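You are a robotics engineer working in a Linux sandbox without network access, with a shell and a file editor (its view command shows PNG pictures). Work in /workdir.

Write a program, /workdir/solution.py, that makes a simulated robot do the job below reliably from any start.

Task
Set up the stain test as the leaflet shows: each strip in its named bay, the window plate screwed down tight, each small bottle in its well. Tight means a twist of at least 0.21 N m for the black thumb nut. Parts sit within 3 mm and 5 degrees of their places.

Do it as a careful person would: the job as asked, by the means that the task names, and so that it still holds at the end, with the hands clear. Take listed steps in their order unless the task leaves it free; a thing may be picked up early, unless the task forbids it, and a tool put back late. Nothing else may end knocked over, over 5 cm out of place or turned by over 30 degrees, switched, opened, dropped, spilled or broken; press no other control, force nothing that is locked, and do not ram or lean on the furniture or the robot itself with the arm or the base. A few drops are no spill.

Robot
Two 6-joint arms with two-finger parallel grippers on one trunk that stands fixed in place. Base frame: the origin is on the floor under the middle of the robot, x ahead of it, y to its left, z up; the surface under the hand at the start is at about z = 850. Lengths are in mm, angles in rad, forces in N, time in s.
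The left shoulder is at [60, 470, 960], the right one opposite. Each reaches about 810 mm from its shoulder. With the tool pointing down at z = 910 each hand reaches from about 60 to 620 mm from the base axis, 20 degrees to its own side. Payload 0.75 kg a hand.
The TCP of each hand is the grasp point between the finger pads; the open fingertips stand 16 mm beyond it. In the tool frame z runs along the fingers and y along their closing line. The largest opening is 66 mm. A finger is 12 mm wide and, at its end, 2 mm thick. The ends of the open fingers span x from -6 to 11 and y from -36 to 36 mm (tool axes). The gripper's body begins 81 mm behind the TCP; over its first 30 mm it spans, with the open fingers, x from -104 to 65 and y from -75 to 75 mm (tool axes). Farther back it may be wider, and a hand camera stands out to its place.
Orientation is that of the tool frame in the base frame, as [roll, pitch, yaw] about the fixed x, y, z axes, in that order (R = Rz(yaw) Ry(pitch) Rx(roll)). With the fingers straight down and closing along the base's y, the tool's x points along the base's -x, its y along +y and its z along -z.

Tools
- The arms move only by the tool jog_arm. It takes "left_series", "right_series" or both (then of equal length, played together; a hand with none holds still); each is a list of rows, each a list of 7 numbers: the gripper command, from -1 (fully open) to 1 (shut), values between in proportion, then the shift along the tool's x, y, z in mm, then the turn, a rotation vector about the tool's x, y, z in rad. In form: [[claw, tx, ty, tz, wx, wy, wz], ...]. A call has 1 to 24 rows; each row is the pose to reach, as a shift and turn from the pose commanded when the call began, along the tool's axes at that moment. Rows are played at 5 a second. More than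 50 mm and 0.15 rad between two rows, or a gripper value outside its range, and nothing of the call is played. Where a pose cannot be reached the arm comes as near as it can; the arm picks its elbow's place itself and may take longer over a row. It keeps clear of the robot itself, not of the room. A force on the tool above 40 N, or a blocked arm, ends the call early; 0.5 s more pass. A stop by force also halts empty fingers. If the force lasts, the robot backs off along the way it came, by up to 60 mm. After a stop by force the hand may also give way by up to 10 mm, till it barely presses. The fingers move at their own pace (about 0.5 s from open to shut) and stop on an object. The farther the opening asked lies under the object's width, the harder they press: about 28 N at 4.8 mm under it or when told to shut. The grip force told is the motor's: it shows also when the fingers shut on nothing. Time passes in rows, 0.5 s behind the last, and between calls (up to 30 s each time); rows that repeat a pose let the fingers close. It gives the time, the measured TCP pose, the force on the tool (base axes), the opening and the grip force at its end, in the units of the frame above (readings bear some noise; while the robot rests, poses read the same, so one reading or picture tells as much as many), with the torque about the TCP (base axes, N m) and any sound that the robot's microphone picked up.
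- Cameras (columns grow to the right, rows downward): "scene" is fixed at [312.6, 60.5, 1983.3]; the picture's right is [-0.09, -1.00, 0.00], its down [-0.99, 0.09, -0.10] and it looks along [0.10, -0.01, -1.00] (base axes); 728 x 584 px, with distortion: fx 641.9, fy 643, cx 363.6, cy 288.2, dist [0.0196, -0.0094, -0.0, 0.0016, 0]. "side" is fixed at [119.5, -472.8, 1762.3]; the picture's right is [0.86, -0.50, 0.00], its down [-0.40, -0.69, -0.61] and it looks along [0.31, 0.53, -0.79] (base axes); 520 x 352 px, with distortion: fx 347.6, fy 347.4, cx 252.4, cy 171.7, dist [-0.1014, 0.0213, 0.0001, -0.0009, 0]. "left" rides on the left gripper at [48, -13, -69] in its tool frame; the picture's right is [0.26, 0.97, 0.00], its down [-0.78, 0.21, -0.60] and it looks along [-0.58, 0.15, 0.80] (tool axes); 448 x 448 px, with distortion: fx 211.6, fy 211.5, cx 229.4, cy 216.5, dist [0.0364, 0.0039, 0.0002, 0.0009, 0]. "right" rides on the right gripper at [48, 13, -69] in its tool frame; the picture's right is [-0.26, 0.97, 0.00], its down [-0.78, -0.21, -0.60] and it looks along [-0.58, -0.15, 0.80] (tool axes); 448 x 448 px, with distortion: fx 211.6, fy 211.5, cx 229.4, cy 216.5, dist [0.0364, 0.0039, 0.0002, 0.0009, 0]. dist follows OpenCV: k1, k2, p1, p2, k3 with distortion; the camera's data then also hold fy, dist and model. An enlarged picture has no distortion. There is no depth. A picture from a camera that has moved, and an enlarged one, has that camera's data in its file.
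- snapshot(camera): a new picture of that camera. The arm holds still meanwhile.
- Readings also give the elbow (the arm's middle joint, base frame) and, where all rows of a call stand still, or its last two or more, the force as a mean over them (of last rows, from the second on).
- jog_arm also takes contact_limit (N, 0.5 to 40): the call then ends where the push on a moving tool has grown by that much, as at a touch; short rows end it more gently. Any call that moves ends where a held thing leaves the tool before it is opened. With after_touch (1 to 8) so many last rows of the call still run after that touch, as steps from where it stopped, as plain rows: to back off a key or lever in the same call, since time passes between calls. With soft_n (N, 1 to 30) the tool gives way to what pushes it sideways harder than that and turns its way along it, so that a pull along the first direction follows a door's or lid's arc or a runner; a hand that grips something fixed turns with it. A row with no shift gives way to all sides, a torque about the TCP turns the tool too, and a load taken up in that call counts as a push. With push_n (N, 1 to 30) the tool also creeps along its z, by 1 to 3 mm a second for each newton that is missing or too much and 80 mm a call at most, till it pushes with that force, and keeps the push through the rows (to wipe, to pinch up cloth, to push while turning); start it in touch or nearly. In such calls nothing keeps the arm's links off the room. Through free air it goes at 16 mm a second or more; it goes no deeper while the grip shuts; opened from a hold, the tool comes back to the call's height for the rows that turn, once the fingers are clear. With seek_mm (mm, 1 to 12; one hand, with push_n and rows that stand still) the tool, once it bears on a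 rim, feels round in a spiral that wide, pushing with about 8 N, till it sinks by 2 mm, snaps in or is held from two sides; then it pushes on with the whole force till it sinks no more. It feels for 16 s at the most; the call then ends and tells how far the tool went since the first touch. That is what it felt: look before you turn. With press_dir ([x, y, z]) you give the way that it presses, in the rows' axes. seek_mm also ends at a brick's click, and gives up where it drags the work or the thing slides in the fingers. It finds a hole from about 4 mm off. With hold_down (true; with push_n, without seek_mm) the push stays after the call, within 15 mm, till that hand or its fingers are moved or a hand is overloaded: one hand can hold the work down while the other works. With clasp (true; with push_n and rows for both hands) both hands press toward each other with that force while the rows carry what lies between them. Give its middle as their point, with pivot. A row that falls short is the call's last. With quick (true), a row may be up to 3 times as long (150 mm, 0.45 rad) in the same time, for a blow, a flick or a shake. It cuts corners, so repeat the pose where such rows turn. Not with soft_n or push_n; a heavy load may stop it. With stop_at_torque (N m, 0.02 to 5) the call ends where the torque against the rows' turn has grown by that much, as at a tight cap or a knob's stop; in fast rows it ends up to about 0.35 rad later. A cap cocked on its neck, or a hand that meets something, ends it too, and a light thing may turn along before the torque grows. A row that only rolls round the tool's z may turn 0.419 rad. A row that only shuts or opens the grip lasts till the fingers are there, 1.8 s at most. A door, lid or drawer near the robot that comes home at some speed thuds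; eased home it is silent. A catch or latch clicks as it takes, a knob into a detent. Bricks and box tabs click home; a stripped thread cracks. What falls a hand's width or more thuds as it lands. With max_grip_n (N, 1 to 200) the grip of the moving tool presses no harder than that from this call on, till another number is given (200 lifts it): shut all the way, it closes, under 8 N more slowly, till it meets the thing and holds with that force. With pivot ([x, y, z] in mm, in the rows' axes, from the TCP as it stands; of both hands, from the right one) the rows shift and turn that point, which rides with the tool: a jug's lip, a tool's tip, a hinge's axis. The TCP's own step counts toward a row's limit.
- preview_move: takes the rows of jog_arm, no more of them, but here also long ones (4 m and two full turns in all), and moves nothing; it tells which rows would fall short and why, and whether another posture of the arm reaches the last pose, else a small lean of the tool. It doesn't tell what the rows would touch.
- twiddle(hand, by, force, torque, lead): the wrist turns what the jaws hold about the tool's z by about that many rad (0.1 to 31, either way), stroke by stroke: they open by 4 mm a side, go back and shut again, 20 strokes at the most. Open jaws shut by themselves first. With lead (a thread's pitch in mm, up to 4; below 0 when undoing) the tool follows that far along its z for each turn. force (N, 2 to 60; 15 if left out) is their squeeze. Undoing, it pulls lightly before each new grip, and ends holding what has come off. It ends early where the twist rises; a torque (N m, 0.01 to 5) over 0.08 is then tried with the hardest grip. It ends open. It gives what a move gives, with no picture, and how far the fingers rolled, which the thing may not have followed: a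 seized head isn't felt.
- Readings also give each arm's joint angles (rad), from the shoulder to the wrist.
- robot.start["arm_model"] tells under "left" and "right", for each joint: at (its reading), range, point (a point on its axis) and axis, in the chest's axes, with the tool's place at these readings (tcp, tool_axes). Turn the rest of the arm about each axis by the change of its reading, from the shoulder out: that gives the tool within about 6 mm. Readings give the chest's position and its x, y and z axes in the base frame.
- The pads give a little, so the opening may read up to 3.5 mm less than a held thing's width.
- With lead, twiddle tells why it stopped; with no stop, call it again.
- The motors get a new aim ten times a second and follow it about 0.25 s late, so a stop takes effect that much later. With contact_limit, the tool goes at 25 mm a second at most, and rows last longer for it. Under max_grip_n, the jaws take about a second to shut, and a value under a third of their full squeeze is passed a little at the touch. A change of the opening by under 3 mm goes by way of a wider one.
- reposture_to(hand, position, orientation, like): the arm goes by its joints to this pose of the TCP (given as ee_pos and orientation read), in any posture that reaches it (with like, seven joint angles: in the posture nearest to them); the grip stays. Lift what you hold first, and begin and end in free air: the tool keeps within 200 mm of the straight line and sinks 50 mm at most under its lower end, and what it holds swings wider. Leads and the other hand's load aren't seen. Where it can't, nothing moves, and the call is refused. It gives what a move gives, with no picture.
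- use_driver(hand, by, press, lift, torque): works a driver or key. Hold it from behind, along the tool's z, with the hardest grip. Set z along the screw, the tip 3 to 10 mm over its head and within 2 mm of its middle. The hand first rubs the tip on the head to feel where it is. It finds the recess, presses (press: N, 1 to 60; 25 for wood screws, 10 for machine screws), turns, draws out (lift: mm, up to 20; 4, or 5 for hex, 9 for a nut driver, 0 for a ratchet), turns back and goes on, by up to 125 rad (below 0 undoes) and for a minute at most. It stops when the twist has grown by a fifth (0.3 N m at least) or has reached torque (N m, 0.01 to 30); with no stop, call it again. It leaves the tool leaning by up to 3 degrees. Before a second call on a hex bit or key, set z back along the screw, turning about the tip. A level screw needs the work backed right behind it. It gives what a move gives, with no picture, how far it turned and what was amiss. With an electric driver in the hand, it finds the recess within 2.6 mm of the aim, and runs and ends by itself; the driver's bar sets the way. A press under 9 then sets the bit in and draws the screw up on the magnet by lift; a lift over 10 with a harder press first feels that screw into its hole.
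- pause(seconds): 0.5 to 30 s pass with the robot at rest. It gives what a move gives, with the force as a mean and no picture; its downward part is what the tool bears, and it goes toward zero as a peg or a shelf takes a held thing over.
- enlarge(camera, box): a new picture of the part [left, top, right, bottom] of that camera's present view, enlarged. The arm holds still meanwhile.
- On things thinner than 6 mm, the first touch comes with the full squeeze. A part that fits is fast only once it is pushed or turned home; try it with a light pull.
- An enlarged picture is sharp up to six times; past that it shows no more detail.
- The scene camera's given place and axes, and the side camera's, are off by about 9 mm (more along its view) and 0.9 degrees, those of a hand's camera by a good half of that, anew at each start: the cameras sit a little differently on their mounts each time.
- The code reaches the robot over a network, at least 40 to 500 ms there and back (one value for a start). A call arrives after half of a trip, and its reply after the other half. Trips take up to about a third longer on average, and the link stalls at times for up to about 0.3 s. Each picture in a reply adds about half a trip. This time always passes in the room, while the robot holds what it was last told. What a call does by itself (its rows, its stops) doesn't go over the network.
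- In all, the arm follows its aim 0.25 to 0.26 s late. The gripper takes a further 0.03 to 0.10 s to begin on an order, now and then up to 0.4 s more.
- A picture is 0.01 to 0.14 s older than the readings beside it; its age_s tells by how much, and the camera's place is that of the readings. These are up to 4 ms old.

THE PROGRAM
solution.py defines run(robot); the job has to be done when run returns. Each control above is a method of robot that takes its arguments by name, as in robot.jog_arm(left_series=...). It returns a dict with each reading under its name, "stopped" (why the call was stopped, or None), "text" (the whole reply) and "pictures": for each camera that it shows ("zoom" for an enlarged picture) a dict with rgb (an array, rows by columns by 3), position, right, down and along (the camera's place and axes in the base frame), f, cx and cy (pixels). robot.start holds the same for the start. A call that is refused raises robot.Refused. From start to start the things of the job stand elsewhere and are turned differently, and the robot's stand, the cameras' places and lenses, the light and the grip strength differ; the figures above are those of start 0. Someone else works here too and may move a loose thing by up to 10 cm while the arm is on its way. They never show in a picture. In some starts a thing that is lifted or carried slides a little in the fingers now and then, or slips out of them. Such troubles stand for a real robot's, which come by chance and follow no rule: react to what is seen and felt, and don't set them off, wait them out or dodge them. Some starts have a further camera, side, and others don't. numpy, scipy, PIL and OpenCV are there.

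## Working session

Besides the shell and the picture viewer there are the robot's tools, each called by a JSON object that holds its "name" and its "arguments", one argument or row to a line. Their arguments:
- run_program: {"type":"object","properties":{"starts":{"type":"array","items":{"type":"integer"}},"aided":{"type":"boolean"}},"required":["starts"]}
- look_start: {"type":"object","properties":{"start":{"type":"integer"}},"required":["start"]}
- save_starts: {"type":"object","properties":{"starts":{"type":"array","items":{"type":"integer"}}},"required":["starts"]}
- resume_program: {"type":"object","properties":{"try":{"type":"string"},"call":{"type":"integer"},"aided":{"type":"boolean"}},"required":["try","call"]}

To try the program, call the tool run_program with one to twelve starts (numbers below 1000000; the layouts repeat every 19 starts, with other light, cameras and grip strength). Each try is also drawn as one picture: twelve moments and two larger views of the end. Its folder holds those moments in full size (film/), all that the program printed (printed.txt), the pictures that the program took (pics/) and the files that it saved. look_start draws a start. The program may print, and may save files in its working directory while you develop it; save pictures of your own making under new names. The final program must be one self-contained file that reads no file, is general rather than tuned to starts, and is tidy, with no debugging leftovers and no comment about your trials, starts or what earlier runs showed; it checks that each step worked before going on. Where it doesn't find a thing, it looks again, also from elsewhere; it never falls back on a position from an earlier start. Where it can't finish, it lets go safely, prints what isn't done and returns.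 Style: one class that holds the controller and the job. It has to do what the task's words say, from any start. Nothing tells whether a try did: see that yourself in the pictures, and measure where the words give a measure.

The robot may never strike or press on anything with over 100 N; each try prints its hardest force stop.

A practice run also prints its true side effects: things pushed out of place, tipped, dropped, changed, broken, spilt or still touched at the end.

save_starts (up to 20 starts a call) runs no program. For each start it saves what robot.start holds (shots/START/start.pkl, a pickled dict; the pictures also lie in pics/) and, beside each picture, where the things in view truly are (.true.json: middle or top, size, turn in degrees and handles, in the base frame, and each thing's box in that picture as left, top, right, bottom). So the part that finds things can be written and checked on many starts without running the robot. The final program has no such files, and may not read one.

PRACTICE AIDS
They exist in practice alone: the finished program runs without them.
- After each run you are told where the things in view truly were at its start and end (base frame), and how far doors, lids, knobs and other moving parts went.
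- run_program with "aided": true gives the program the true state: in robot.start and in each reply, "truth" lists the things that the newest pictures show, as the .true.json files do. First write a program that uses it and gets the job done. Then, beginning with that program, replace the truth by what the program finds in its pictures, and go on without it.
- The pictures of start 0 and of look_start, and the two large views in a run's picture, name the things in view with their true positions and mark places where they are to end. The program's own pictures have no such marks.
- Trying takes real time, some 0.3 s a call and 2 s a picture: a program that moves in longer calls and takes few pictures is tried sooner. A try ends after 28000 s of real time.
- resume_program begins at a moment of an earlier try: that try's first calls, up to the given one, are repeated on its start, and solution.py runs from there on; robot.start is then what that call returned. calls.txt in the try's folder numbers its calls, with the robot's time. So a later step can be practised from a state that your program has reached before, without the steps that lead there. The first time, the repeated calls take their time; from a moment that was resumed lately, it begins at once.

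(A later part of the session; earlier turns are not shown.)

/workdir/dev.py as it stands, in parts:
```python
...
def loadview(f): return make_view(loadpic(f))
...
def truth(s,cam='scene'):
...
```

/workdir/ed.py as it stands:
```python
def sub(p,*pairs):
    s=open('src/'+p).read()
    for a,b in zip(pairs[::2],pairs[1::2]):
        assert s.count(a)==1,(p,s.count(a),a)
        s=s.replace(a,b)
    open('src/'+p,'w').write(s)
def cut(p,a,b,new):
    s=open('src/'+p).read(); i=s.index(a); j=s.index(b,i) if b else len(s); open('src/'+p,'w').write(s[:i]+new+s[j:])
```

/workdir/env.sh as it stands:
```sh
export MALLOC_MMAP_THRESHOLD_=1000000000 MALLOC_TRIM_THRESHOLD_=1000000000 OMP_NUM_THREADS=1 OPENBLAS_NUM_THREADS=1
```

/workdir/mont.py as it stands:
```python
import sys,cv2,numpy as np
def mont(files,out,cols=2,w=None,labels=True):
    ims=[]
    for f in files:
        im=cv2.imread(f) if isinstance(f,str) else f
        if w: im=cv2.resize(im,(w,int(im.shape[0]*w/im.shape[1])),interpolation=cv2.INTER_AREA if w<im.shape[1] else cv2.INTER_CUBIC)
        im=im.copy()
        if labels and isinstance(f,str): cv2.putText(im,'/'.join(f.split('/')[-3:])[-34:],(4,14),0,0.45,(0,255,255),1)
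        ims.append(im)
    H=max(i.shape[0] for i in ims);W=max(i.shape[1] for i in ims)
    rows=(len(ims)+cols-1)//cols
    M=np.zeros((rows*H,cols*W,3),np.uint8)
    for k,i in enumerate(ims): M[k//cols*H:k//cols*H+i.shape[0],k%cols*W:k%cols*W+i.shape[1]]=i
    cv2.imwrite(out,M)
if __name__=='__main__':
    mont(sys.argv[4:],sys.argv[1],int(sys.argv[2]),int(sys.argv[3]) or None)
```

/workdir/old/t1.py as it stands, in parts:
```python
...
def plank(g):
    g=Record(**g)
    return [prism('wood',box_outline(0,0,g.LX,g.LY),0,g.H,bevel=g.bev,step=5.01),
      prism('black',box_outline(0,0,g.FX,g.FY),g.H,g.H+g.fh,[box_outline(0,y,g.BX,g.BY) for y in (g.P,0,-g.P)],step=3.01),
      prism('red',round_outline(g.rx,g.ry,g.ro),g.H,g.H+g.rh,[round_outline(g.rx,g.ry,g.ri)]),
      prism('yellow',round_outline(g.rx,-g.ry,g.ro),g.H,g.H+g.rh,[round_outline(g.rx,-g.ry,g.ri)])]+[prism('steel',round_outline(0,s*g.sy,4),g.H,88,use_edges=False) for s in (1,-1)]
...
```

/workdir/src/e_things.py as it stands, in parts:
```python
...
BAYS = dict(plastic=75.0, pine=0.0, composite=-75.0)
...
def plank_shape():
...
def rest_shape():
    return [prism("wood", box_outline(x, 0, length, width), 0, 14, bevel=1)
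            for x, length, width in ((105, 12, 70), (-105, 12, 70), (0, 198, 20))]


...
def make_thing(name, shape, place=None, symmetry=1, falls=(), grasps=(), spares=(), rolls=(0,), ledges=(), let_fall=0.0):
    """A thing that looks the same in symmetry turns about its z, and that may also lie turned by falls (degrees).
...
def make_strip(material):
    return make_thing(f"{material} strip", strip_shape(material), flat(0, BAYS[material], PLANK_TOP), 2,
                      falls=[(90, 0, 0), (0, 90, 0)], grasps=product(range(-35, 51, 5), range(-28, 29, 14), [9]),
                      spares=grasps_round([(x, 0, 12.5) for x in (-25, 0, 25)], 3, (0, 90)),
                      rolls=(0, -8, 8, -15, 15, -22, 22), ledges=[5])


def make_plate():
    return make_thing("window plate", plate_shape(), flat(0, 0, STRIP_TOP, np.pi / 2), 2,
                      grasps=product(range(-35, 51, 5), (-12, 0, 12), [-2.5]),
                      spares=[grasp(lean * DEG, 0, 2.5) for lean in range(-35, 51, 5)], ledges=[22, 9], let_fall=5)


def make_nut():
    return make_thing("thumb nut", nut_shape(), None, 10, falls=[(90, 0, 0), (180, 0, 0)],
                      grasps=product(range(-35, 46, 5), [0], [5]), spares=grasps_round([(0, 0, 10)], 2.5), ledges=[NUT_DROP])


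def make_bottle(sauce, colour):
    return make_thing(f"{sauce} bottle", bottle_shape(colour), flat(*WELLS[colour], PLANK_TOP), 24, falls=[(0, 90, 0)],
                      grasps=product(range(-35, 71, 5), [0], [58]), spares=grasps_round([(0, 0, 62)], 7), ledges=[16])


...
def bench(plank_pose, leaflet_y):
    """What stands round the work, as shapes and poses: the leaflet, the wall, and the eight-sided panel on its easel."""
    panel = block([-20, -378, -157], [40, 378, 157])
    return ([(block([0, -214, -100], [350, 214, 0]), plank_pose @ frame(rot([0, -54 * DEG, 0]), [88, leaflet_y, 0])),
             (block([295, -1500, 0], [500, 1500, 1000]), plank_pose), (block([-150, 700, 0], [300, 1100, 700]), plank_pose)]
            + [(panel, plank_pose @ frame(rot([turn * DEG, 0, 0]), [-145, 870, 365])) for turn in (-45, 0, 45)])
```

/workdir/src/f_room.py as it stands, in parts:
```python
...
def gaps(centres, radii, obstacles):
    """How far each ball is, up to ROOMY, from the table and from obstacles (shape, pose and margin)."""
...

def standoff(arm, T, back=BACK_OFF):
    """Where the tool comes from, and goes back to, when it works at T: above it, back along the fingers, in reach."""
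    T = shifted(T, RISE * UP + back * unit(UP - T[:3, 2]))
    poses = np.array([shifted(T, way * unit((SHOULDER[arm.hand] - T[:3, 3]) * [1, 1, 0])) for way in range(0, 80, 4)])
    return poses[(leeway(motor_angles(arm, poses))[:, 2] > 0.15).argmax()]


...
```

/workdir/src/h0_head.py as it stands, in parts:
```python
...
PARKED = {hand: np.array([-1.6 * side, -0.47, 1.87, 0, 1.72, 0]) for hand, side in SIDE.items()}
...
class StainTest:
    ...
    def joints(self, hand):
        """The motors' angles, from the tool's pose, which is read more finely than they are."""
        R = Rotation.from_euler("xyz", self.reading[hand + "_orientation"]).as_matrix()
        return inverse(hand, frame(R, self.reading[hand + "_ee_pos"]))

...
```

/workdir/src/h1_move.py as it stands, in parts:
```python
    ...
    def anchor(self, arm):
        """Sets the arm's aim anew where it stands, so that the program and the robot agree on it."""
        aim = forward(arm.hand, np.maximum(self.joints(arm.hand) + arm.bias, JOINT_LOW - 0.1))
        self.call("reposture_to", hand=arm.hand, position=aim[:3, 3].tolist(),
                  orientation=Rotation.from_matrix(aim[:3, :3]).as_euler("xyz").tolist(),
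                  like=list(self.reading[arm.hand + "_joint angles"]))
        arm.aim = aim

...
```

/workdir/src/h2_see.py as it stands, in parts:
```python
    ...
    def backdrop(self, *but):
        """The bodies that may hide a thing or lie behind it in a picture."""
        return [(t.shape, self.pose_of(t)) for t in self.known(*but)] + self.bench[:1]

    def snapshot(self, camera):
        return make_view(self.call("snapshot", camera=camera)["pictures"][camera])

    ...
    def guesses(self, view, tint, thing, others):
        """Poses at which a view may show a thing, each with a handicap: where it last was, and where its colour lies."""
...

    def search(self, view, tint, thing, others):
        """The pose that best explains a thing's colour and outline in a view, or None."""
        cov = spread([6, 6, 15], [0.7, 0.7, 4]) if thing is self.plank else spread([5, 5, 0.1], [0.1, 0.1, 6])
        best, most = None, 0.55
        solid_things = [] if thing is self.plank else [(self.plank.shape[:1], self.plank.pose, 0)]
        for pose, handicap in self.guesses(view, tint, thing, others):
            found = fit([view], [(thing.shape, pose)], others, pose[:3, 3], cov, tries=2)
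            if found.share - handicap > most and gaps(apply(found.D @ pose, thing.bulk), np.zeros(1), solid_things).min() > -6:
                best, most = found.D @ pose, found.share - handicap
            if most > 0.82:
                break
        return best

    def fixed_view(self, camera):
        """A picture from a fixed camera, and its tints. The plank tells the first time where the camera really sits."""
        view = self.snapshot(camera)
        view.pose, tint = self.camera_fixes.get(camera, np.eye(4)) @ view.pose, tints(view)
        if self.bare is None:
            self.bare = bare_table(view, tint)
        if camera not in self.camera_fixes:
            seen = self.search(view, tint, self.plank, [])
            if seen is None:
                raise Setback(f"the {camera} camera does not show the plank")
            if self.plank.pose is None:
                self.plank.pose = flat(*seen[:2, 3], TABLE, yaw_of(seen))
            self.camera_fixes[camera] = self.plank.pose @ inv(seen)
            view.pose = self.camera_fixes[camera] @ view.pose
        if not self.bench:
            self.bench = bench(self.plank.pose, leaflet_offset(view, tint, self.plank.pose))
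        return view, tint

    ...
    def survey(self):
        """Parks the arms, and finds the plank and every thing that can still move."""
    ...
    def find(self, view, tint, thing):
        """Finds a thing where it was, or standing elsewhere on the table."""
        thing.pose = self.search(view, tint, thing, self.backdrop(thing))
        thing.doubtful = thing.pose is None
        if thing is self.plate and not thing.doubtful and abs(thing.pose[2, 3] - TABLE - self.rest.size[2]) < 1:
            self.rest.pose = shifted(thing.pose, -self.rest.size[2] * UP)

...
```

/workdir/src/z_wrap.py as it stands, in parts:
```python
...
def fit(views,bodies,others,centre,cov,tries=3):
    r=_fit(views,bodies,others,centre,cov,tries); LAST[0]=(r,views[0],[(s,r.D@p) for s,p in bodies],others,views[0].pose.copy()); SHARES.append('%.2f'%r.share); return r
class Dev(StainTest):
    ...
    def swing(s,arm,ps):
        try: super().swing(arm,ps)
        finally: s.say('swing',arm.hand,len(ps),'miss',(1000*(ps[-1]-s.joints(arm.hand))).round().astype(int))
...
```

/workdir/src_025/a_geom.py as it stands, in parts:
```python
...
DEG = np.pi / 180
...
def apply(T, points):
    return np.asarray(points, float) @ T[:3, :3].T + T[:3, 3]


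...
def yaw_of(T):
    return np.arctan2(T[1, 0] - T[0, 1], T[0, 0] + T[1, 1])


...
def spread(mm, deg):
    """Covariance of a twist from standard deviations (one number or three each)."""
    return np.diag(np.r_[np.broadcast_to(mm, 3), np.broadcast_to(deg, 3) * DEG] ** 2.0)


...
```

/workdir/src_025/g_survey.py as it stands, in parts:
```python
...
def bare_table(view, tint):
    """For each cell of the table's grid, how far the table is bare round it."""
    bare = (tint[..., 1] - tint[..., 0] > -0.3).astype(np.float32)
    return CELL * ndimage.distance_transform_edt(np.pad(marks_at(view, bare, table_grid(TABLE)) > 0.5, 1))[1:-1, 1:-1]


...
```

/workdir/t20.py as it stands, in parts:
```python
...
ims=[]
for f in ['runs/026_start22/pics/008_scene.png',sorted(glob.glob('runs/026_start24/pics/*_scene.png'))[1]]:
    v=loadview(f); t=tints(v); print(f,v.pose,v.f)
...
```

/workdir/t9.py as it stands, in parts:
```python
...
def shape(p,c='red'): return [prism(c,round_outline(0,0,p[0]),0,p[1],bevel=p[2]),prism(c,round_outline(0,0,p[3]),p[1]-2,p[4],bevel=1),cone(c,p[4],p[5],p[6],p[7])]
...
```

View /workdir/v/a.png

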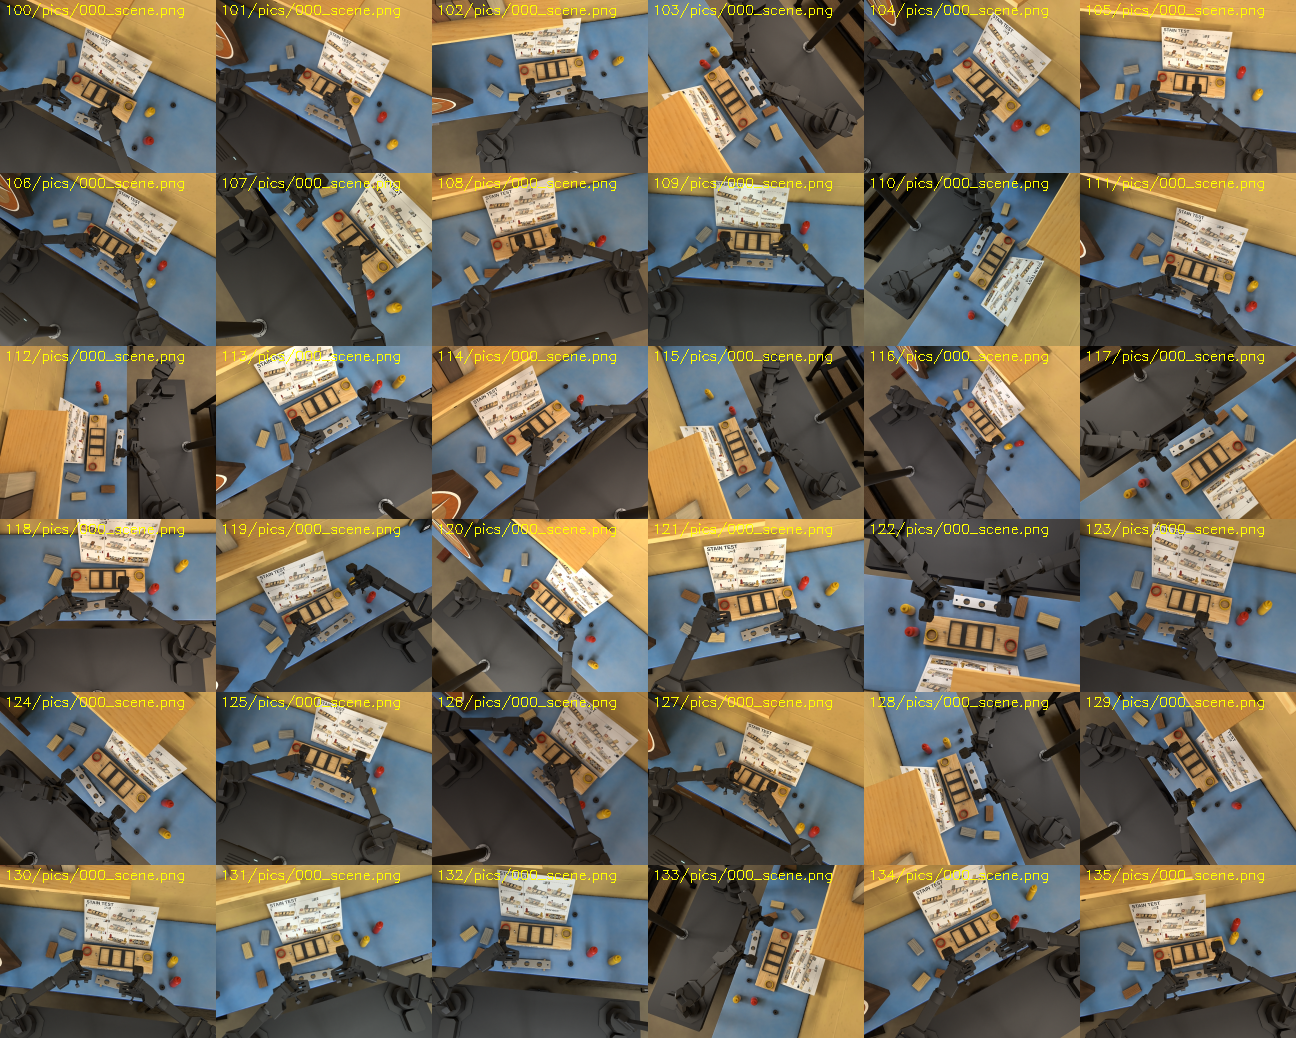

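```bash
cd /workdir; . ./env.sh; python - <<'E'
from ed import *
cut('h2_see.py','    def search(self','    def fixed_view','''    def search(self, view, tint, thing, others):
        """The pose that best explains a thing's colour and outline in a view, or None."""
        is_plank, best, most = thing is self.plank, None, 0.55
        cov = spread([6, 6, 15], [0.7, 0.7, 4]) if is_plank else spread([5, 5, 0.1], [0.1, 0.1, 6])
        for pose, handicap in self.guesses(view, tint, thing, others):
            found = fit([view], [(thing.shape, pose)], others, pose[:3, 3], cov, tries=2)
            if found.share - handicap > most and (is_plank or not overlap(thing, found.D @ pose, self.plank)):
                best, most = found.D @ pose, found.share - handicap
            if most > 0.82 and (pose is thing.pose or not is_plank):
                break
        return best

''')
sub('f_room.py','def standoff(','''def overlap(thing, pose, other):
    """Whether a thing at a pose would reach well into the table or into the main part of another thing."""
    return gaps(apply(pose, thing.bulk), np.zeros(1), [(other.shape[:1], other.pose, 0)]).min() < -6


def standoff(''')
E
cat > e.py <<'E'
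def experiment(robot):
    j=Dev(robot)
    for arm in j.arms:
        j.anchor(arm)
        j.swing(arm, [np.r_[j.joints(arm.hand)[0], PARKED[arm.hand][1:]], PARKED[arm.hand]])
    try: j.survey()
    finally:
        if 'side' in robot.start['pictures']: j.snapshot('side')
    print('FOUND',[(t.name,None if t.pose is None else (t.pose[:3,3].round().tolist(),round(yaw_of(t.pose)/DEG))) for t in [j.plank]+j.loose])
E
python lint.py; sh mk.sh
```

```text
unused local half in prism_edges
unused local step in wedge
unused local .0 in genexpr
unused local .0 in genexpr
unused local .0 in genexpr
unused local D in lambda
unused local .0 in genexpr
unused local .0 in genexpr
unused local z in upper_part
unused local points in both_fingers
unused local opening in both_fingers
unused local past in grasps_round
unused local panel in bench
unused local .0 in genexpr
unused local view in footprints
unused local marks in footprints
unused local .0 in genexpr
unused local .0 in genexpr
unused local but in known
unused local .0 in genexpr
unused local margin in obstacles
unused local .0 in genexpr
unused local away in look_at
unused local .0 in genexpr
unused local .0 in genexpr
unused local .0 in genexpr
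unused local .0 in genexpr
unused local .0 in genexpr
unused local yaws in spots
unused local cells in lambda
unused local open_and_handy in turning_spots
unused local room in open_and_handy
unused local pose in first_carry
unused local .0 in genexpr
unused local .0 in genexpr
unused local .0 in genexpr
unused local taken in bring_nut
unused local .0 in genexpr
unused local .0 in genexpr
unused local .0 in genexpr
unused globals []
undefined attrs set() unused set()
1897 lines; long: [(197, 130), (294, 123), (349, 121), (363, 123), (582, 121), (619, 123), (642, 121), (676, 125), (709, 121), (712, 124), (834, 122), (877, 126), (1106, 126), (1115, 122), (1135, 122), (1230, 122), (1265, 121), (1311, 124), (1328, 123), (1349, 135), (1351, 139), (1358, 124), (1427, 124), (1434, 124), (1541, 123), (1659, 121), (1801, 122), (1809, 121), (1853, 127)]
```

{"name": "run_program", "arguments": {
  "starts": [100,101,102,103,104,105,106,107,108,109,110,111],
  "aided": true
}}

```text
start 100: the program ran to its end; ended at 22 s after 8 calls; force stops 0; side effects: none; picture: runs/030_start100/film.png
truly, at the start (base frame, mm): plastic test strip middle [515.0, 270.0, 862.0], turned 121.0 degrees; pine test strip middle [388.0, 274.0, 862.0], turned 14.0 degrees; composite test strip middle [665.0, 281.0, 862.0], turned -50.0 degrees; window plate middle [294.0, -126.0, 868.0], turned -84.0 degrees; small ketchup bottle middle [352.0, -428.0, 920.0], turned 116.0 degrees; small mustard bottle middle [505.0, -372.0, 920.0], turned -67.0 degrees; black thumb nut middle [627.0, -490.0, 859.0], turned -94.0 degrees; black thumb nut middle [282.0, -382.0, 859.0], turned -9.0 degrees; plate rest middle [294.0, -126.0, 857.0], turned -84.0 degrees; stain test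 plank middle [460.0, -60.0, 894.0], turned -90.0 degrees; stain test leaflet middle [657.0, -39.0, 983.0], turned -93.0 degrees
truly, at the end (base frame, mm): plastic test strip middle [515.0, 270.0, 862.0], turned 121.0 degrees; pine test strip middle [388.0, 274.0, 862.0], turned 14.0 degrees; composite test strip middle [665.0, 281.0, 862.0], turned -50.0 degrees; window plate middle [294.0, -126.0, 868.0], turned -84.0 degrees; small ketchup bottle middle [352.0, -428.0, 920.0], turned 116.0 degrees; small mustard bottle middle [505.0, -372.0, 920.0], turned -67.0 degrees; black thumb nut middle [627.0, -490.0, 859.0], turned -94.0 degrees; black thumb nut middle [282.0, -382.0, 859.0], turned -9.0 degrees; plate rest middle [294.0, -126.0, 857.0], turned -84.0 degrees

start 101: the program ran to its end; ended at 24 s after 8 calls; force stops 0; side effects: none; picture: runs/030_start101/film.png
truly, at the start (base frame, mm): plastic test strip middle [591.0, 345.0, 862.0], turned -48.0 degrees; pine test strip middle [397.0, 354.0, 862.0], turned -55.0 degrees; composite test strip middle [335.0, 209.0, 862.0], turned 11.0 degrees; window plate middle [300.0, -127.0, 868.0], turned -85.0 degrees; small ketchup bottle middle [458.0, -433.0, 920.0], turned 2.0 degrees; small mustard bottle middle [338.0, -553.0, 920.0], turned 128.0 degrees; black thumb nut middle [316.0, -478.0, 859.0], turned 33.0 degrees; black thumb nut middle [547.0, -385.0, 859.0], turned -53.0 degrees; plate rest middle [300.0, -127.0, 857.0], turned -85.0 degrees; stain test plank middle [460.0, -60.0, 894.0], turned -90.0 degrees; stain test leaflet middle [668.0, -105.0, 983.0], turned -93.0 degrees
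truly, at the end (base frame, mm): plastic test strip middle [591.0, 345.0, 862.0], turned -48.0 degrees; pine test strip middle [397.0, 354.0, 862.0], turned -55.0 degrees; composite test strip middle [335.0, 209.0, 862.0], turned 11.0 degrees; window plate middle [300.0, -127.0, 868.0], turned -85.0 degrees; small ketchup bottle middle [458.0, -433.0, 920.0], turned 2.0 degrees; small mustard bottle middle [338.0, -553.0, 920.0], turned 128.0 degrees; black thumb nut middle [316.0, -478.0, 859.0], turned 33.0 degrees; black thumb nut middle [547.0, -385.0, 859.0], turned -53.0 degrees; plate rest middle [300.0, -127.0, 857.0], turned -85.0 degrees

start 102: the program ran to its end; ended at 21 s after 8 calls; force stops 0; side effects: none; picture: runs/030_start102/film.png
truly, at the start (base frame, mm): plastic test strip middle [430.0, 440.0, 862.0], turned -40.0 degrees; pine test strip middle [365.0, 305.0, 862.0], turned -12.0 degrees; composite test strip middle [636.0, 418.0, 862.0], turned -34.0 degrees; window plate middle [354.0, 19.0, 868.0], turned -84.0 degrees; small ketchup bottle middle [571.0, -250.0, 920.0], turned -161.0 degrees; small mustard bottle middle [505.0, -401.0, 920.0], turned 26.0 degrees; black thumb nut middle [396.0, -165.0, 859.0], turned -139.0 degrees; black thumb nut middle [435.0, -309.0, 859.0], turned 5.0 degrees; plate rest middle [354.0, 19.0, 857.0], turned -84.0 degrees; stain test plank middle [510.0, 40.0, 894.0], turned -90.0 degrees
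truly, at the end (base frame, mm): plastic test strip middle [430.0, 440.0, 862.0], turned -40.0 degrees; pine test strip middle [365.0, 305.0, 862.0], turned -12.0 degrees; composite test strip middle [636.0, 418.0, 862.0], turned -34.0 degrees; window plate middle [354.0, 19.0, 868.0], turned -84.0 degrees; small ketchup bottle middle [571.0, -250.0, 920.0], turned -161.0 degrees; small mustard bottle middle [505.0, -401.0, 920.0], turned 26.0 degrees; black thumb nut middle [396.0, -165.0, 859.0], turned -139.0 degrees; black thumb nut middle [435.0, -309.0, 859.0], turned 5.0 degrees

start 103: the program ran to its end; ended at 24 s after 7 calls; force stops 0; side effects: none; picture: runs/030_start103/film.png
truly, at the start (base frame, mm): plastic test strip middle [498.0, 303.0, 862.0], turned -157.0 degrees; pine test strip middle [338.0, 350.0, 862.0], turned -12.0 degrees; composite test strip middle [289.0, 212.0, 862.0], turned 83.0 degrees; window plate middle [304.0, 20.0, 868.0], turned -92.0 degrees; small ketchup bottle middle [478.0, -285.0, 920.0], turned -122.0 degrees; small mustard bottle middle [379.0, -322.0, 920.0], turned 166.0 degrees; black thumb nut middle [331.0, -184.0, 859.0], turned 139.0 degrees; black thumb nut middle [390.0, -415.0, 859.0], turned 140.0 degrees; plate rest middle [304.0, 20.0, 857.0], turned -92.0 degrees; stain test plank middle [460.0, -10.0, 894.0], turned -90.0 degrees; stain test leaflet middle [670.0, 16.0, 983.0], turned -90.0 degrees
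truly, at the end (base frame, mm): plastic test strip middle [498.0, 303.0, 862.0], turned -157.0 degrees; pine test strip middle [338.0, 350.0, 862.0], turned -12.0 degrees; composite test strip middle [289.0, 212.0, 862.0], turned 83.0 degrees; window plate middle [304.0, 20.0, 868.0], turned -92.0 degrees; small ketchup bottle middle [478.0, -285.0, 920.0], turned -122.0 degrees; small mustard bottle middle [379.0, -322.0, 920.0], turned 166.0 degrees; black thumb nut middle [331.0, -184.0, 859.0], turned 139.0 degrees; black thumb nut middle [390.0, -415.0, 859.0], turned 140.0 degrees; plate rest middle [304.0, 20.0, 857.0], turned -92.0 degrees

start 104: the program ran to its end; ended at 23 s after 8 calls; force stops 0; side effects: none; picture: runs/030_start104/film.png
truly, at the start (base frame, mm): plastic test strip middle [640.0, 206.0, 862.0], turned -87.0 degrees; pine test strip middle [492.0, 272.0, 862.0], turned -39.0 degrees; composite test strip middle [405.0, 95.0, 862.0], turned 72.0 degrees; window plate middle [408.0, -125.0, 868.0], turned -85.0 degrees; small ketchup bottle middle [521.0, -390.0, 920.0], turned 111.0 degrees; small mustard bottle middle [602.0, -495.0, 920.0], turned 79.0 degrees; black thumb nut middle [588.0, -427.0, 859.0], turned 65.0 degrees; black thumb nut middle [385.0, -349.0, 859.0], turned -175.0 degrees; plate rest middle [408.0, -125.0, 857.0], turned -85.0 degrees; stain test plank middle [560.0, -110.0, 894.0], turned -90.0 degrees
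truly, at the end (base frame, mm): plastic test strip middle [640.0, 206.0, 862.0], turned -87.0 degrees; pine test strip middle [492.0, 272.0, 862.0], turned -39.0 degrees; composite test strip middle [405.0, 95.0, 862.0], turned 72.0 degrees; window plate middle [408.0, -125.0, 868.0], turned -85.0 degrees; small ketchup bottle middle [521.0, -390.0, 920.0], turned 111.0 degrees; small mustard bottle middle [602.0, -495.0, 920.0], turned 79.0 degrees; black thumb nut middle [588.0, -427.0, 859.0], turned 65.0 degrees; black thumb nut middle [385.0, -349.0, 859.0], turned -175.0 degrees

start 105: the program ran to its end; ended at 27 s after 8 calls; force stops 0; side effects: none; picture: runs/030_start105/film.png
truly, at the start (base frame, mm): plastic test strip middle [581.0, 346.0, 862.0], turned -162.0 degrees; pine test strip middle [419.0, 389.0, 862.0], turned 95.0 degrees; composite test strip middle [422.0, 293.0, 862.0], turned -91.0 degrees; window plate middle [367.0, 40.0, 868.0], turned -101.0 degrees; small ketchup bottle middle [610.0, -376.0, 920.0], turned 40.0 degrees; small mustard bottle middle [470.0, -477.0, 920.0], turned 78.0 degrees; black thumb nut middle [361.0, -365.0, 859.0], turned -60.0 degrees; black thumb nut middle [360.0, -260.0, 859.0], turned 52.0 degrees; plate rest middle [367.0, 40.0, 857.0], turned -101.0 degrees; stain test plank middle [510.0, -60.0, 894.0], turned -90.0 degrees
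truly, at the end (base frame, mm): plastic test strip middle [581.0, 346.0, 862.0], turned -162.0 degrees; pine test strip middle [419.0, 389.0, 862.0], turned 95.0 degrees; composite test strip middle [422.0, 293.0, 862.0], turned -91.0 degrees; window plate middle [367.0, 40.0, 868.0], turned -101.0 degrees; small ketchup bottle middle [610.0, -376.0, 920.0], turned 40.0 degrees; small mustard bottle middle [470.0, -477.0, 920.0], turned 78.0 degrees; black thumb nut middle [361.0, -365.0, 859.0], turned -60.0 degrees; black thumb nut middle [360.0, -260.0, 859.0], turned 52.0 degrees

start 106: the program ran to its end; ended at 25 s after 8 calls; force stops 0; side effects: none; picture: runs/030_start106/film.png
truly, at the start (base frame, mm): plastic test strip middle [558.0, 286.0, 862.0], turned -155.0 degrees; pine test strip middle [418.0, 406.0, 862.0], turned -139.0 degrees; composite test strip middle [300.0, 174.0, 862.0], turned -2.0 degrees; window plate middle [306.0, -136.0, 868.0], turned -95.0 degrees; small ketchup bottle middle [508.0, -369.0, 920.0], turned 86.0 degrees; small mustard bottle middle [367.0, -363.0, 920.0], turned -30.0 degrees; black thumb nut middle [286.0, -371.0, 859.0], turned -72.0 degrees; black thumb nut middle [510.0, -276.0, 859.0], turned 132.0 degrees; stain test plank middle [460.0, -10.0, 894.0], turned -90.0 degrees; plate rest middle [306.0, -136.0, 857.0], turned -95.0 degrees; stain test leaflet middle [669.0, -93.0, 983.0], turned -92.0 degrees
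truly, at the end (base frame, mm): plastic test strip middle [558.0, 286.0, 862.0], turned -155.0 degrees; pine test strip middle [418.0, 406.0, 862.0], turned -139.0 degrees; composite test strip middle [300.0, 174.0, 862.0], turned -2.0 degrees; window plate middle [306.0, -136.0, 868.0], turned -95.0 degrees; small ketchup bottle middle [508.0, -369.0, 920.0], turned 86.0 degrees; small mustard bottle middle [367.0, -363.0, 920.0], turned -30.0 degrees; black thumb nut middle [286.0, -371.0, 859.0], turned -72.0 degrees; black thumb nut middle [510.0, -276.0, 859.0], turned 132.0 degrees; plate rest middle [306.0, -136.0, 857.0], turned -95.0 degrees

start 107: the program ran to its end; ended at 23 s after 7 calls; force stops 0; side effects: none; picture: runs/030_start107/film.png
truly, at the start (base frame, mm): plastic test strip middle [317.0, 462.0, 862.0], turned -77.0 degrees; pine test strip middle [558.0, 422.0, 862.0], turned -105.0 degrees; composite test strip middle [319.0, 331.0, 862.0], turned -78.0 degrees; window plate middle [310.0, -19.0, 868.0], turned -92.0 degrees; small ketchup bottle middle [322.0, -210.0, 920.0], turned 148.0 degrees; small mustard bottle middle [378.0, -329.0, 920.0], turned 96.0 degrees; black thumb nut middle [424.0, -258.0, 859.0], turned -75.0 degrees; black thumb nut middle [291.0, -297.0, 859.0], turned -50.0 degrees; plate rest middle [310.0, -19.0, 857.0], turned -92.0 degrees; stain test plank middle [460.0, 40.0, 894.0], turned -90.0 degrees; stain test leaflet middle [653.0, 13.0, 983.0], turned -92.0 degrees
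truly, at the end (base frame, mm): plastic test strip middle [317.0, 462.0, 862.0], turned -77.0 degrees; pine test strip middle [558.0, 422.0, 862.0], turned -105.0 degrees; composite test strip middle [319.0, 331.0, 862.0], turned -78.0 degrees; window plate middle [310.0, -19.0, 868.0], turned -92.0 degrees; small ketchup bottle middle [322.0, -210.0, 920.0], turned 148.0 degrees; small mustard bottle middle [378.0, -329.0, 920.0], turned 96.0 degrees; black thumb nut middle [424.0, -258.0, 859.0], turned -75.0 degrees; black thumb nut middle [291.0, -297.0, 859.0], turned -50.0 degrees; plate rest middle [310.0, -19.0, 857.0], turned -92.0 degrees

start 108: the program ran to its end; ended at 25 s after 8 calls; force stops 0; side effects: none; picture: runs/030_start108/film.png
truly, at the start (base frame, mm): plastic test strip middle [581.0, 383.0, 862.0], turned -44.0 degrees; pine test strip middle [344.0, 423.0, 862.0], turned -72.0 degrees; composite test strip middle [322.0, 294.0, 862.0], turned -13.0 degrees; window plate middle [317.0, -71.0, 868.0], turned -100.0 degrees; small ketchup bottle middle [336.0, -407.0, 920.0], turned 157.0 degrees; small mustard bottle middle [315.0, -328.0, 920.0], turned 6.0 degrees; black thumb nut middle [465.0, -286.0, 859.0], turned 103.0 degrees; black thumb nut middle [509.0, -218.0, 859.0], turned -14.0 degrees; plate rest middle [317.0, -71.0, 857.0], turned -100.0 degrees; stain test plank middle [460.0, 40.0, 894.0], turned -90.0 degrees; stain test leaflet middle [656.0, 15.0, 983.0], turned -87.0 degrees
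truly, at the end (base frame, mm): plastic test strip middle [581.0, 383.0, 862.0], turned -44.0 degrees; pine test strip middle [344.0, 423.0, 862.0], turned -72.0 degrees; composite test strip middle [322.0, 294.0, 862.0], turned -13.0 degrees; window plate middle [317.0, -71.0, 868.0], turned -100.0 degrees; small ketchup bottle middle [336.0, -407.0, 920.0], turned 157.0 degrees; small mustard bottle middle [315.0, -328.0, 920.0], turned 6.0 degrees; black thumb nut middle [465.0, -286.0, 859.0], turned 103.0 degrees; black thumb nut middle [509.0, -218.0, 859.0], turned -14.0 degrees; plate rest middle [317.0, -71.0, 857.0], turned -100.0 degrees

start 109: the program ran to its end; ended at 21 s after 8 calls; force stops 0; side effects: none; picture: runs/030_start109/film.png
truly, at the start (base frame, mm): plastic test strip middle [497.0, 297.0, 862.0], turned -124.0 degrees; pine test strip middle [360.0, 369.0, 862.0], turned -114.0 degrees; composite test strip middle [321.0, 234.0, 862.0], turned -21.0 degrees; window plate middle [333.0, 2.0, 868.0], turned -90.0 degrees; small ketchup bottle middle [566.0, -322.0, 920.0], turned 45.0 degrees; small mustard bottle middle [423.0, -313.0, 920.0], turned 131.0 degrees; black thumb nut middle [318.0, -316.0, 859.0], turned -103.0 degrees; black thumb nut middle [303.0, -385.0, 859.0], turned 68.0 degrees; plate rest middle [333.0, 2.0, 857.0], turned -90.0 degrees; stain test plank middle [460.0, -10.0, 894.0], turned -90.0 degrees; stain test leaflet middle [653.0, 17.0, 983.0], turned -92.0 degrees
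truly, at the end (base frame, mm): plastic test strip middle [497.0, 297.0, 862.0], turned -124.0 degrees; pine test strip middle [360.0, 369.0, 862.0], turned -114.0 degrees; composite test strip middle [321.0, 234.0, 862.0], turned -21.0 degrees; window plate middle [333.0, 2.0, 868.0], turned -90.0 degrees; small ketchup bottle middle [566.0, -322.0, 920.0], turned 45.0 degrees; small mustard bottle middle [423.0, -313.0, 920.0], turned 131.0 degrees; black thumb nut middle [318.0, -316.0, 859.0], turned -103.0 degrees; black thumb nut middle [303.0, -385.0, 859.0], turned 68.0 degrees

start 110: the program ran to its end; ended at 21 s after 8 calls; force stops 0; side effects: none; picture: runs/030_start110/film.png
truly, at the start (base frame, mm): plastic test strip middle [600.0, 331.0, 862.0], turned -26.0 degrees; pine test strip middle [334.0, 506.0, 862.0], turned 15.0 degrees; composite test strip middle [436.0, 424.0, 862.0], turned -17.0 degrees; window plate middle [313.0, 195.0, 868.0], turned -84.0 degrees; small ketchup bottle middle [538.0, -317.0, 920.0], turned 78.0 degrees; small mustard bottle middle [310.0, -148.0, 920.0], turned 139.0 degrees; black thumb nut middle [350.0, -228.0, 859.0], turned -93.0 degrees; black thumb nut middle [441.0, -249.0, 859.0], turned -126.0 degrees; plate rest middle [313.0, 195.0, 857.0], turned -84.0 degrees; stain test plank middle [460.0, 90.0, 894.0], turned -90.0 degrees; stain test leaflet middle [657.0, -21.0, 983.0], turned -90.0 degrees
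truly, at the end (base frame, mm): plastic test strip middle [600.0, 331.0, 862.0], turned -26.0 degrees; pine test strip middle [334.0, 506.0, 862.0], turned 15.0 degrees; composite test strip middle [436.0, 424.0, 862.0], turned -17.0 degrees; window plate middle [313.0, 195.0, 868.0], turned -84.0 degrees; small ketchup bottle middle [538.0, -317.0, 920.0], turned 78.0 degrees; small mustard bottle middle [310.0, -148.0, 920.0], turned 139.0 degrees; black thumb nut middle [350.0, -228.0, 859.0], turned -93.0 degrees; black thumb nut middle [441.0, -249.0, 859.0], turned -126.0 degrees; plate rest middle [313.0, 195.0, 857.0], turned -84.0 degrees

start 111: the program ran to its end; ended at 21 s after 8 calls; force stops 0; side effects: none; picture: runs/030_start111/film.png
truly, at the start (base frame, mm): plastic test strip middle [645.0, 322.0, 862.0], turned -17.0 degrees; pine test strip middle [498.0, 296.0, 862.0], turned 27.0 degrees; composite test strip middle [526.0, 402.0, 862.0], turned -96.0 degrees; window plate middle [350.0, -40.0, 868.0], turned -99.0 degrees; small ketchup bottle middle [397.0, -361.0, 920.0], turned 166.0 degrees; small mustard bottle middle [516.0, -343.0, 920.0], turned -98.0 degrees; black thumb nut middle [577.0, -333.0, 859.0], turned 10.0 degrees; black thumb nut middle [366.0, -296.0, 859.0], turned 24.0 degrees; plate rest middle [350.0, -40.0, 857.0], turned -99.0 degrees; stain test plank middle [510.0, -10.0, 894.0], turned -90.0 degrees
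truly, at the end (base frame, mm): plastic test strip middle [645.0, 322.0, 862.0], turned -17.0 degrees; pine test strip middle [498.0, 296.0, 862.0], turned 27.0 degrees; composite test strip middle [526.0, 402.0, 862.0], turned -96.0 degrees; window plate middle [350.0, -40.0, 868.0], turned -99.0 degrees; small ketchup bottle middle [397.0, -361.0, 920.0], turned 166.0 degrees; small mustard bottle middle [516.0, -343.0, 920.0], turned -98.0 degrees; black thumb nut middle [577.0, -333.0, 859.0], turned 10.0 degrees; black thumb nut middle [366.0, -296.0, 859.0], turned 24.0 degrees; plate rest middle [350.0, -40.0, 857.0], turned -99.0 degrees
```

```bash
cd /workdir; . ./env.sh; cat > t21.py <<'E'
# offline first survey on parked pictures of runs, compared with layout truth
from dev import *
import sys,re
class R:
    class Refused(Exception): pass
def job(f):
    j=StainTest.__new__(StainTest); j.plank, j.rest = make_thing("plank", plank_shape()), make_thing("plate rest", rest_shape())
    j.plate, j.nuts = make_plate(), [make_nut(), make_nut()]
    j.strips = [make_strip(material) for material in BAYS]
    j.bottles = [make_bottle("ketchup", "red"), make_bottle("mustard", "yellow")]
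    j.loose = [j.plate, *j.bottles, *j.strips, *j.nuts]; j.arms=[]
    j.bench, j.bare, j.last_sight, j.camera_fixes = [], None, None, {}
    j.snapshot=lambda cam: loadview(f); return j
if __name__=='__main__':
  for run in sys.argv[1:]:
    s=int(run.split('start')[1]); fs=sorted(glob.glob(run+'/pics/*_scene.png'))
    if len(fs)<2: continue
    j=job(fs[1]); T=truth(s); t0=time.time()
    try: view,tint=j.fixed_view('scene')
    except Setback as e: print(run,e); continue
    j.bare=bare_table(view,tint); out=[]; W=T['plank']@inv(j.plank.pose)
    for t in j.loose:
        j.find(view,tint,t)
        if t.pose is None: out.append(t.name[:4]+' NONE'); continue
        sh=fit([view],[(t.shape,t.pose)],j.backdrop(t),t.pose[:3,3],spread(.3,.3)).share
        keys=['nut0','nut1'] if 'nut' in t.name else ['plate'] if 'plate' in t.name else [t.material]
        e=min(norm((W@t.pose)[:2,3]-T[k][:2,3]) for k in keys); out.append('%s %.0f/%.2f%s'%(t.name[:2],e,sh,' !!!' if e>8 else ''))
    print(s,'plank %.0f %.1f'%(norm(j.plank.pose[:2,3]-T['plank'][:2,3]),yaw_of(j.plank.pose)/DEG),'leaf %.0f'%((W@j.bench[0][1])[1,3]-T['leaflet'][1,3]) if 'leaflet' in T else '',' | '.join(out),'%.1fs'%(time.time()-t0))
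E
python t21.py runs/030_* runs/026_* runs/025_* runs/023_*
```

```text
100 plank 11 -0.1 leaf 3 wi 1/1.00 | ke 1/0.93 | mu 1/0.95 | pl 1/0.72 | pi 1/1.00 | co 3/1.00 | th 1/0.92 | th 1/1.00 5.8s
101 plank 19 0.4 leaf 1 wi 1/0.99 | ke 2/0.96 | mu 2/0.95 | pl 4/1.00 | pi 3/0.98 | co 2/0.99 | th 1/1.00 | th 1/1.00 5.2s
102 plank 15 0.7 leaf 3 wi 2/1.00 | ke 0/0.90 | mu 1/0.87 | pl 1/1.00 | pi 1/1.00 | co 0/1.00 | th 1/0.85 | th 0/0.79 4.6s
103 plank 15 -1.0 leaf -2 wi 1/1.00 | ke 1/0.87 | mu 1/0.86 | pl 1/1.00 | pi 1/1.00 | co 1/1.00 | th 0/0.89 | th 1/0.95 4.7s
104 plank 10 0.6  wi 1/0.98 | ke 1/0.96 | mu 1/0.94 | pl 1/1.00 | pi 1/1.00 | co 1/1.00 | th 0/0.90 | th 0/1.00 4.8s
105 plank 8 -0.3 leaf 2 wi 1/0.99 | ke 1/0.92 | mu 0/0.91 | pl 2/0.99 | pi 2/1.00 | co 1/1.00 | th 1/1.00 | th 0/1.00 4.5s
106 plank 16 -0.2 leaf 3 wi 1/1.00 | ke 1/0.95 | mu 1/0.95 | pl 2/0.99 | pi 2/1.00 | co 0/1.00 | th 1/1.00 | th 0/1.00 5.4s
107 plank 3 0.4 leaf 7 wi 2/0.99 | ke 1/0.97 | mu 1/0.92 | pl 1/0.99 | pi 1/1.00 | co 2/1.00 | th 0/1.00 | th 0/1.00 4.6s
108 plank 25 -1.0 leaf 1 wi 1/0.99 | ke 2/0.88 | mu 1/0.80 | pl 2/1.00 | pi 1/1.00 | co 1/1.00 | th 2/1.00 | th 2/1.00 4.7s
109 plank 26 -0.4 leaf 5 wi 2/0.99 | ke 1/0.89 | mu 2/0.89 | pl 1/1.00 | pi 1/1.00 | co 1/1.00 | th 1/1.00 | th 1/1.00 4.6s
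110 plank 12 0.3 leaf 7 wi 0/1.00 | ke 1/0.89 | mu 1/0.82 | pl 1/0.78 | pi 1/1.00 | co 1/1.00 | th 2/0.89 | th 2/0.85 4.6s
111 plank 36 -0.7  wi 1/1.00 | ke 1/0.94 | mu 0/0.80 | pl 3/1.00 | pi 1/1.00 | co 1/1.00 | th 0/1.00 | th 2/1.00 4.9s
19 plank 22 0.3  wi 2/1.00 | ke 2/0.88 | mu 2/0.84 | pl 2/1.00 | pi 2/1.00 | co 1/1.00 | th 1/0.94 | th 4/0.96 4.5s
20 plank 24 0.1  wi 1/0.99 | ke 0/0.91 | mu 1/0.90 | pl 2/0.99 | pi 2/1.00 | co 2/0.99 | th 0/1.00 | th 1/0.99 5.0s
22 plank 8 0.5  wi 1/1.00 | ke 1/0.92 | mu 1/0.85 | pl 1/1.00 | pi 1/1.00 | co 0/1.00 | th 0/0.95 | th 0/1.00 5.6s
23 plank 11 0.3 leaf -1 wi 1/1.00 | ke 1/0.94 | mu 2/0.89 | pl 1/1.00 | pi 1/1.00 | co 1/1.00 | th 2/1.00 | th 1/0.87 5.3s
24 plank 6 -0.3 leaf -1 wi 1/1.00 | ke 1/0.84 | mu 1/0.90 | pl 1/1.00 | pi 1/1.00 | co 2/1.00 | th 0/0.95 | th 1/0.96 5.1s
26 plank 22 0.5 leaf -1 wi 2/1.00 | ke 1/0.92 | mu 2/0.77 | pl 1/1.00 | pi 1/1.00 | co 2/1.00 | th 1/1.00 | th 1/0.97 4.9s
30 plank 10 0.2 leaf -1 wi 1/1.00 | ke 2/0.84 | mu 1/0.91 | pl 1/1.00 | pi 1/1.00 | co 0/1.00 | th 1/0.97 | th 1/0.90 5.3s
32 plank 12 0.2 leaf 1 wi 2/1.00 | ke 1/0.88 | mu 2/0.77 | pl 2/1.00 | pi 2/1.00 | co 0/1.00 | th 1/0.92 | th 0/0.97 4.6s
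0 plank 21 0.5  wi 1/1.00 | ke 1/0.93 | mu 1/0.86 | pl 1/1.00 | pi 1/1.00 | co 1/1.00 | th 0/0.87 | th 0/0.97 4.4s
10 plank 6 0.1 leaf -6 wi 0/1.00 | ke 1/0.83 | mu 0/0.87 | pl 2/0.99 | pi 3/1.00 | co 2/1.00 | th 1/0.84 | th 1/0.84 6.3s
12 plank 0 0.3 leaf 3 wi 2/0.99 | ke 1/0.95 | mu 1/0.77 | pl 1/1.00 | pi 1/1.00 | co 1/1.00 | th 1/1.00 | th 0/1.00 6.1s
14 plank 12 0.8 leaf -7 wi 1/1.00 | ke 1/0.85 | mu 1/0.93 | pl 1/1.00 | pi 1/1.00 | co 0/1.00 | th 1/0.84 | th 0/0.83 5.2s
15 plank 13 0.8 leaf -1 wi 1/1.00 | ke 1/0.91 | mu 1/0.92 | pl 2/0.99 | pi 1/1.00 | co 1/1.00 | th 1/0.94 | th 1/0.82 4.9s
16 plank 21 0.1  wi 1/1.00 | ke 1/0.90 | mu 1/0.85 | pl 2/1.00 | pi 0/1.00 | co 1/1.00 | th 0/1.00 | th 2/1.00 4.9s
17 plank 4 0.7  wi 1/1.00 | ke 2/0.84 | mu 1/0.85 | pl 0/0.99 | pi 1/1.00 | co 0/1.00 | th 0/0.96 | th 1/0.84 5.1s
18 plank 12 -0.3 leaf 3 wi 1/1.00 | ke 0/0.88 | mu 2/0.91 | pl 1/1.00 | pi 1/1.00 | co 1/1.00 | th 0/1.00 | th 1/0.80 5.1s
5 plank 11 0.5 leaf 7 wi 1/1.00 | ke 1/0.94 | mu 0/0.94 | pl 1/0.86 | pi 1/1.00 | co 1/1.00 | th 0/0.96 | th 0/1.00 5.3s
6 plank 24 -0.1 leaf 1 wi 1/0.98 | ke 1/0.91 | mu 2/0.85 | pl 1/1.00 | pi 2/1.00 | co 1/0.99 | th 1/1.00 | th 1/0.99 4.8s
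8 plank 9 -1.0 leaf 2 wi 2/0.99 | ke 1/0.88 | mu 1/0.75 | pl 1/1.00 | pi 0/1.00 | co 0/0.99 | th 1/1.00 | th 2/0.97 4.8s
9 plank 8 0.5  wi 1/1.00 | ke 1/0.96 | mu 2/0.90 | pl 1/1.00 | pi 1/1.00 | co 1/1.00 | th 0/0.94 | th 2/1.00 4.9s
0 plank 21 0.5  wi 1/1.00 | ke 1/0.93 | mu 1/0.86 | pl 1/1.00 | pi 1/1.00 | co 1/1.00 | th 0/0.87 | th 0/0.96 4.6s
1 plank 17 -0.5  wi 1/1.00 | ke 0/0.98 | mu 1/0.88 | pl 1/0.94 | pi 1/1.00 | co 1/1.00 | th 0/1.00 | th 1/0.82 5.1s
10 plank 6 0.1 leaf -6 wi 0/1.00 | ke 1/0.83 | mu 0/0.87 | pl 2/0.99 | pi 3/1.00 | co 2/1.00 | th 1/0.84 | th 1/0.84 4.9s
11 plank 1 0.1 leaf 3 wi 1/0.99 | ke 1/0.94 | mu 1/0.95 | pl 1/1.00 | pi 1/1.00 | co 0/1.00 | th 1/1.00 | th 0/1.00 5.3s
15 plank 13 0.8 leaf -1 wi 1/1.00 | ke 1/0.91 | mu 1/0.92 | pl 2/0.99 | pi 1/1.00 | co 1/1.00 | th 1/0.94 | th 1/0.82 5.0s
2 plank 23 -0.0  wi 1/0.99 | ke 2/0.80 | mu 1/0.83 | pl 1/1.00 | pi 0/1.00 | co 1/1.00 | th 2/0.96 | th 3/0.97 5.1s
3 plank 8 -0.0  wi 1/1.00 | ke 1/0.90 | mu 2/0.88 | pl 1/1.00 | pi 0/1.00 | co 0/1.00 | th 1/1.00 | th 1/0.93 5.0s
4 plank 25 0.3 leaf -1 wi 1/0.99 | ke 2/0.91 | mu 2/0.87 | pl 1/0.99 | pi 1/1.00 | co 2/0.99 | th 1/0.90 | th 1/0.87 5.4s
5 plank 11 0.5 leaf 7 wi 1/1.00 | ke 1/0.94 | mu 0/0.94 | pl 1/0.86 | pi 1/1.00 | co 1/1.00 | th 1/0.95 | th 0/1.00 5.1s
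6 plank 24 -0.1 leaf 1 wi 1/0.98 | ke 1/0.91 | mu 2/0.86 | pl 1/1.00 | pi 2/1.00 | co 1/0.99 | th 1/1.00 | th 1/0.99 5.3s
7 plank 10 0.5 leaf 3 wi 2/0.99 | ke 1/0.91 | mu 1/0.90 | pl 2/1.00 | pi 0/1.00 | co 2/1.00 | th 1/1.00 | th 1/1.00 4.6s
8 plank 9 -1.0 leaf 2 wi 2/0.99 | ke 1/0.88 | mu 1/0.75 | pl 1/1.00 | pi 0/1.00 | co 0/0.99 | th 1/1.00 | th 2/0.97 5.6s
```

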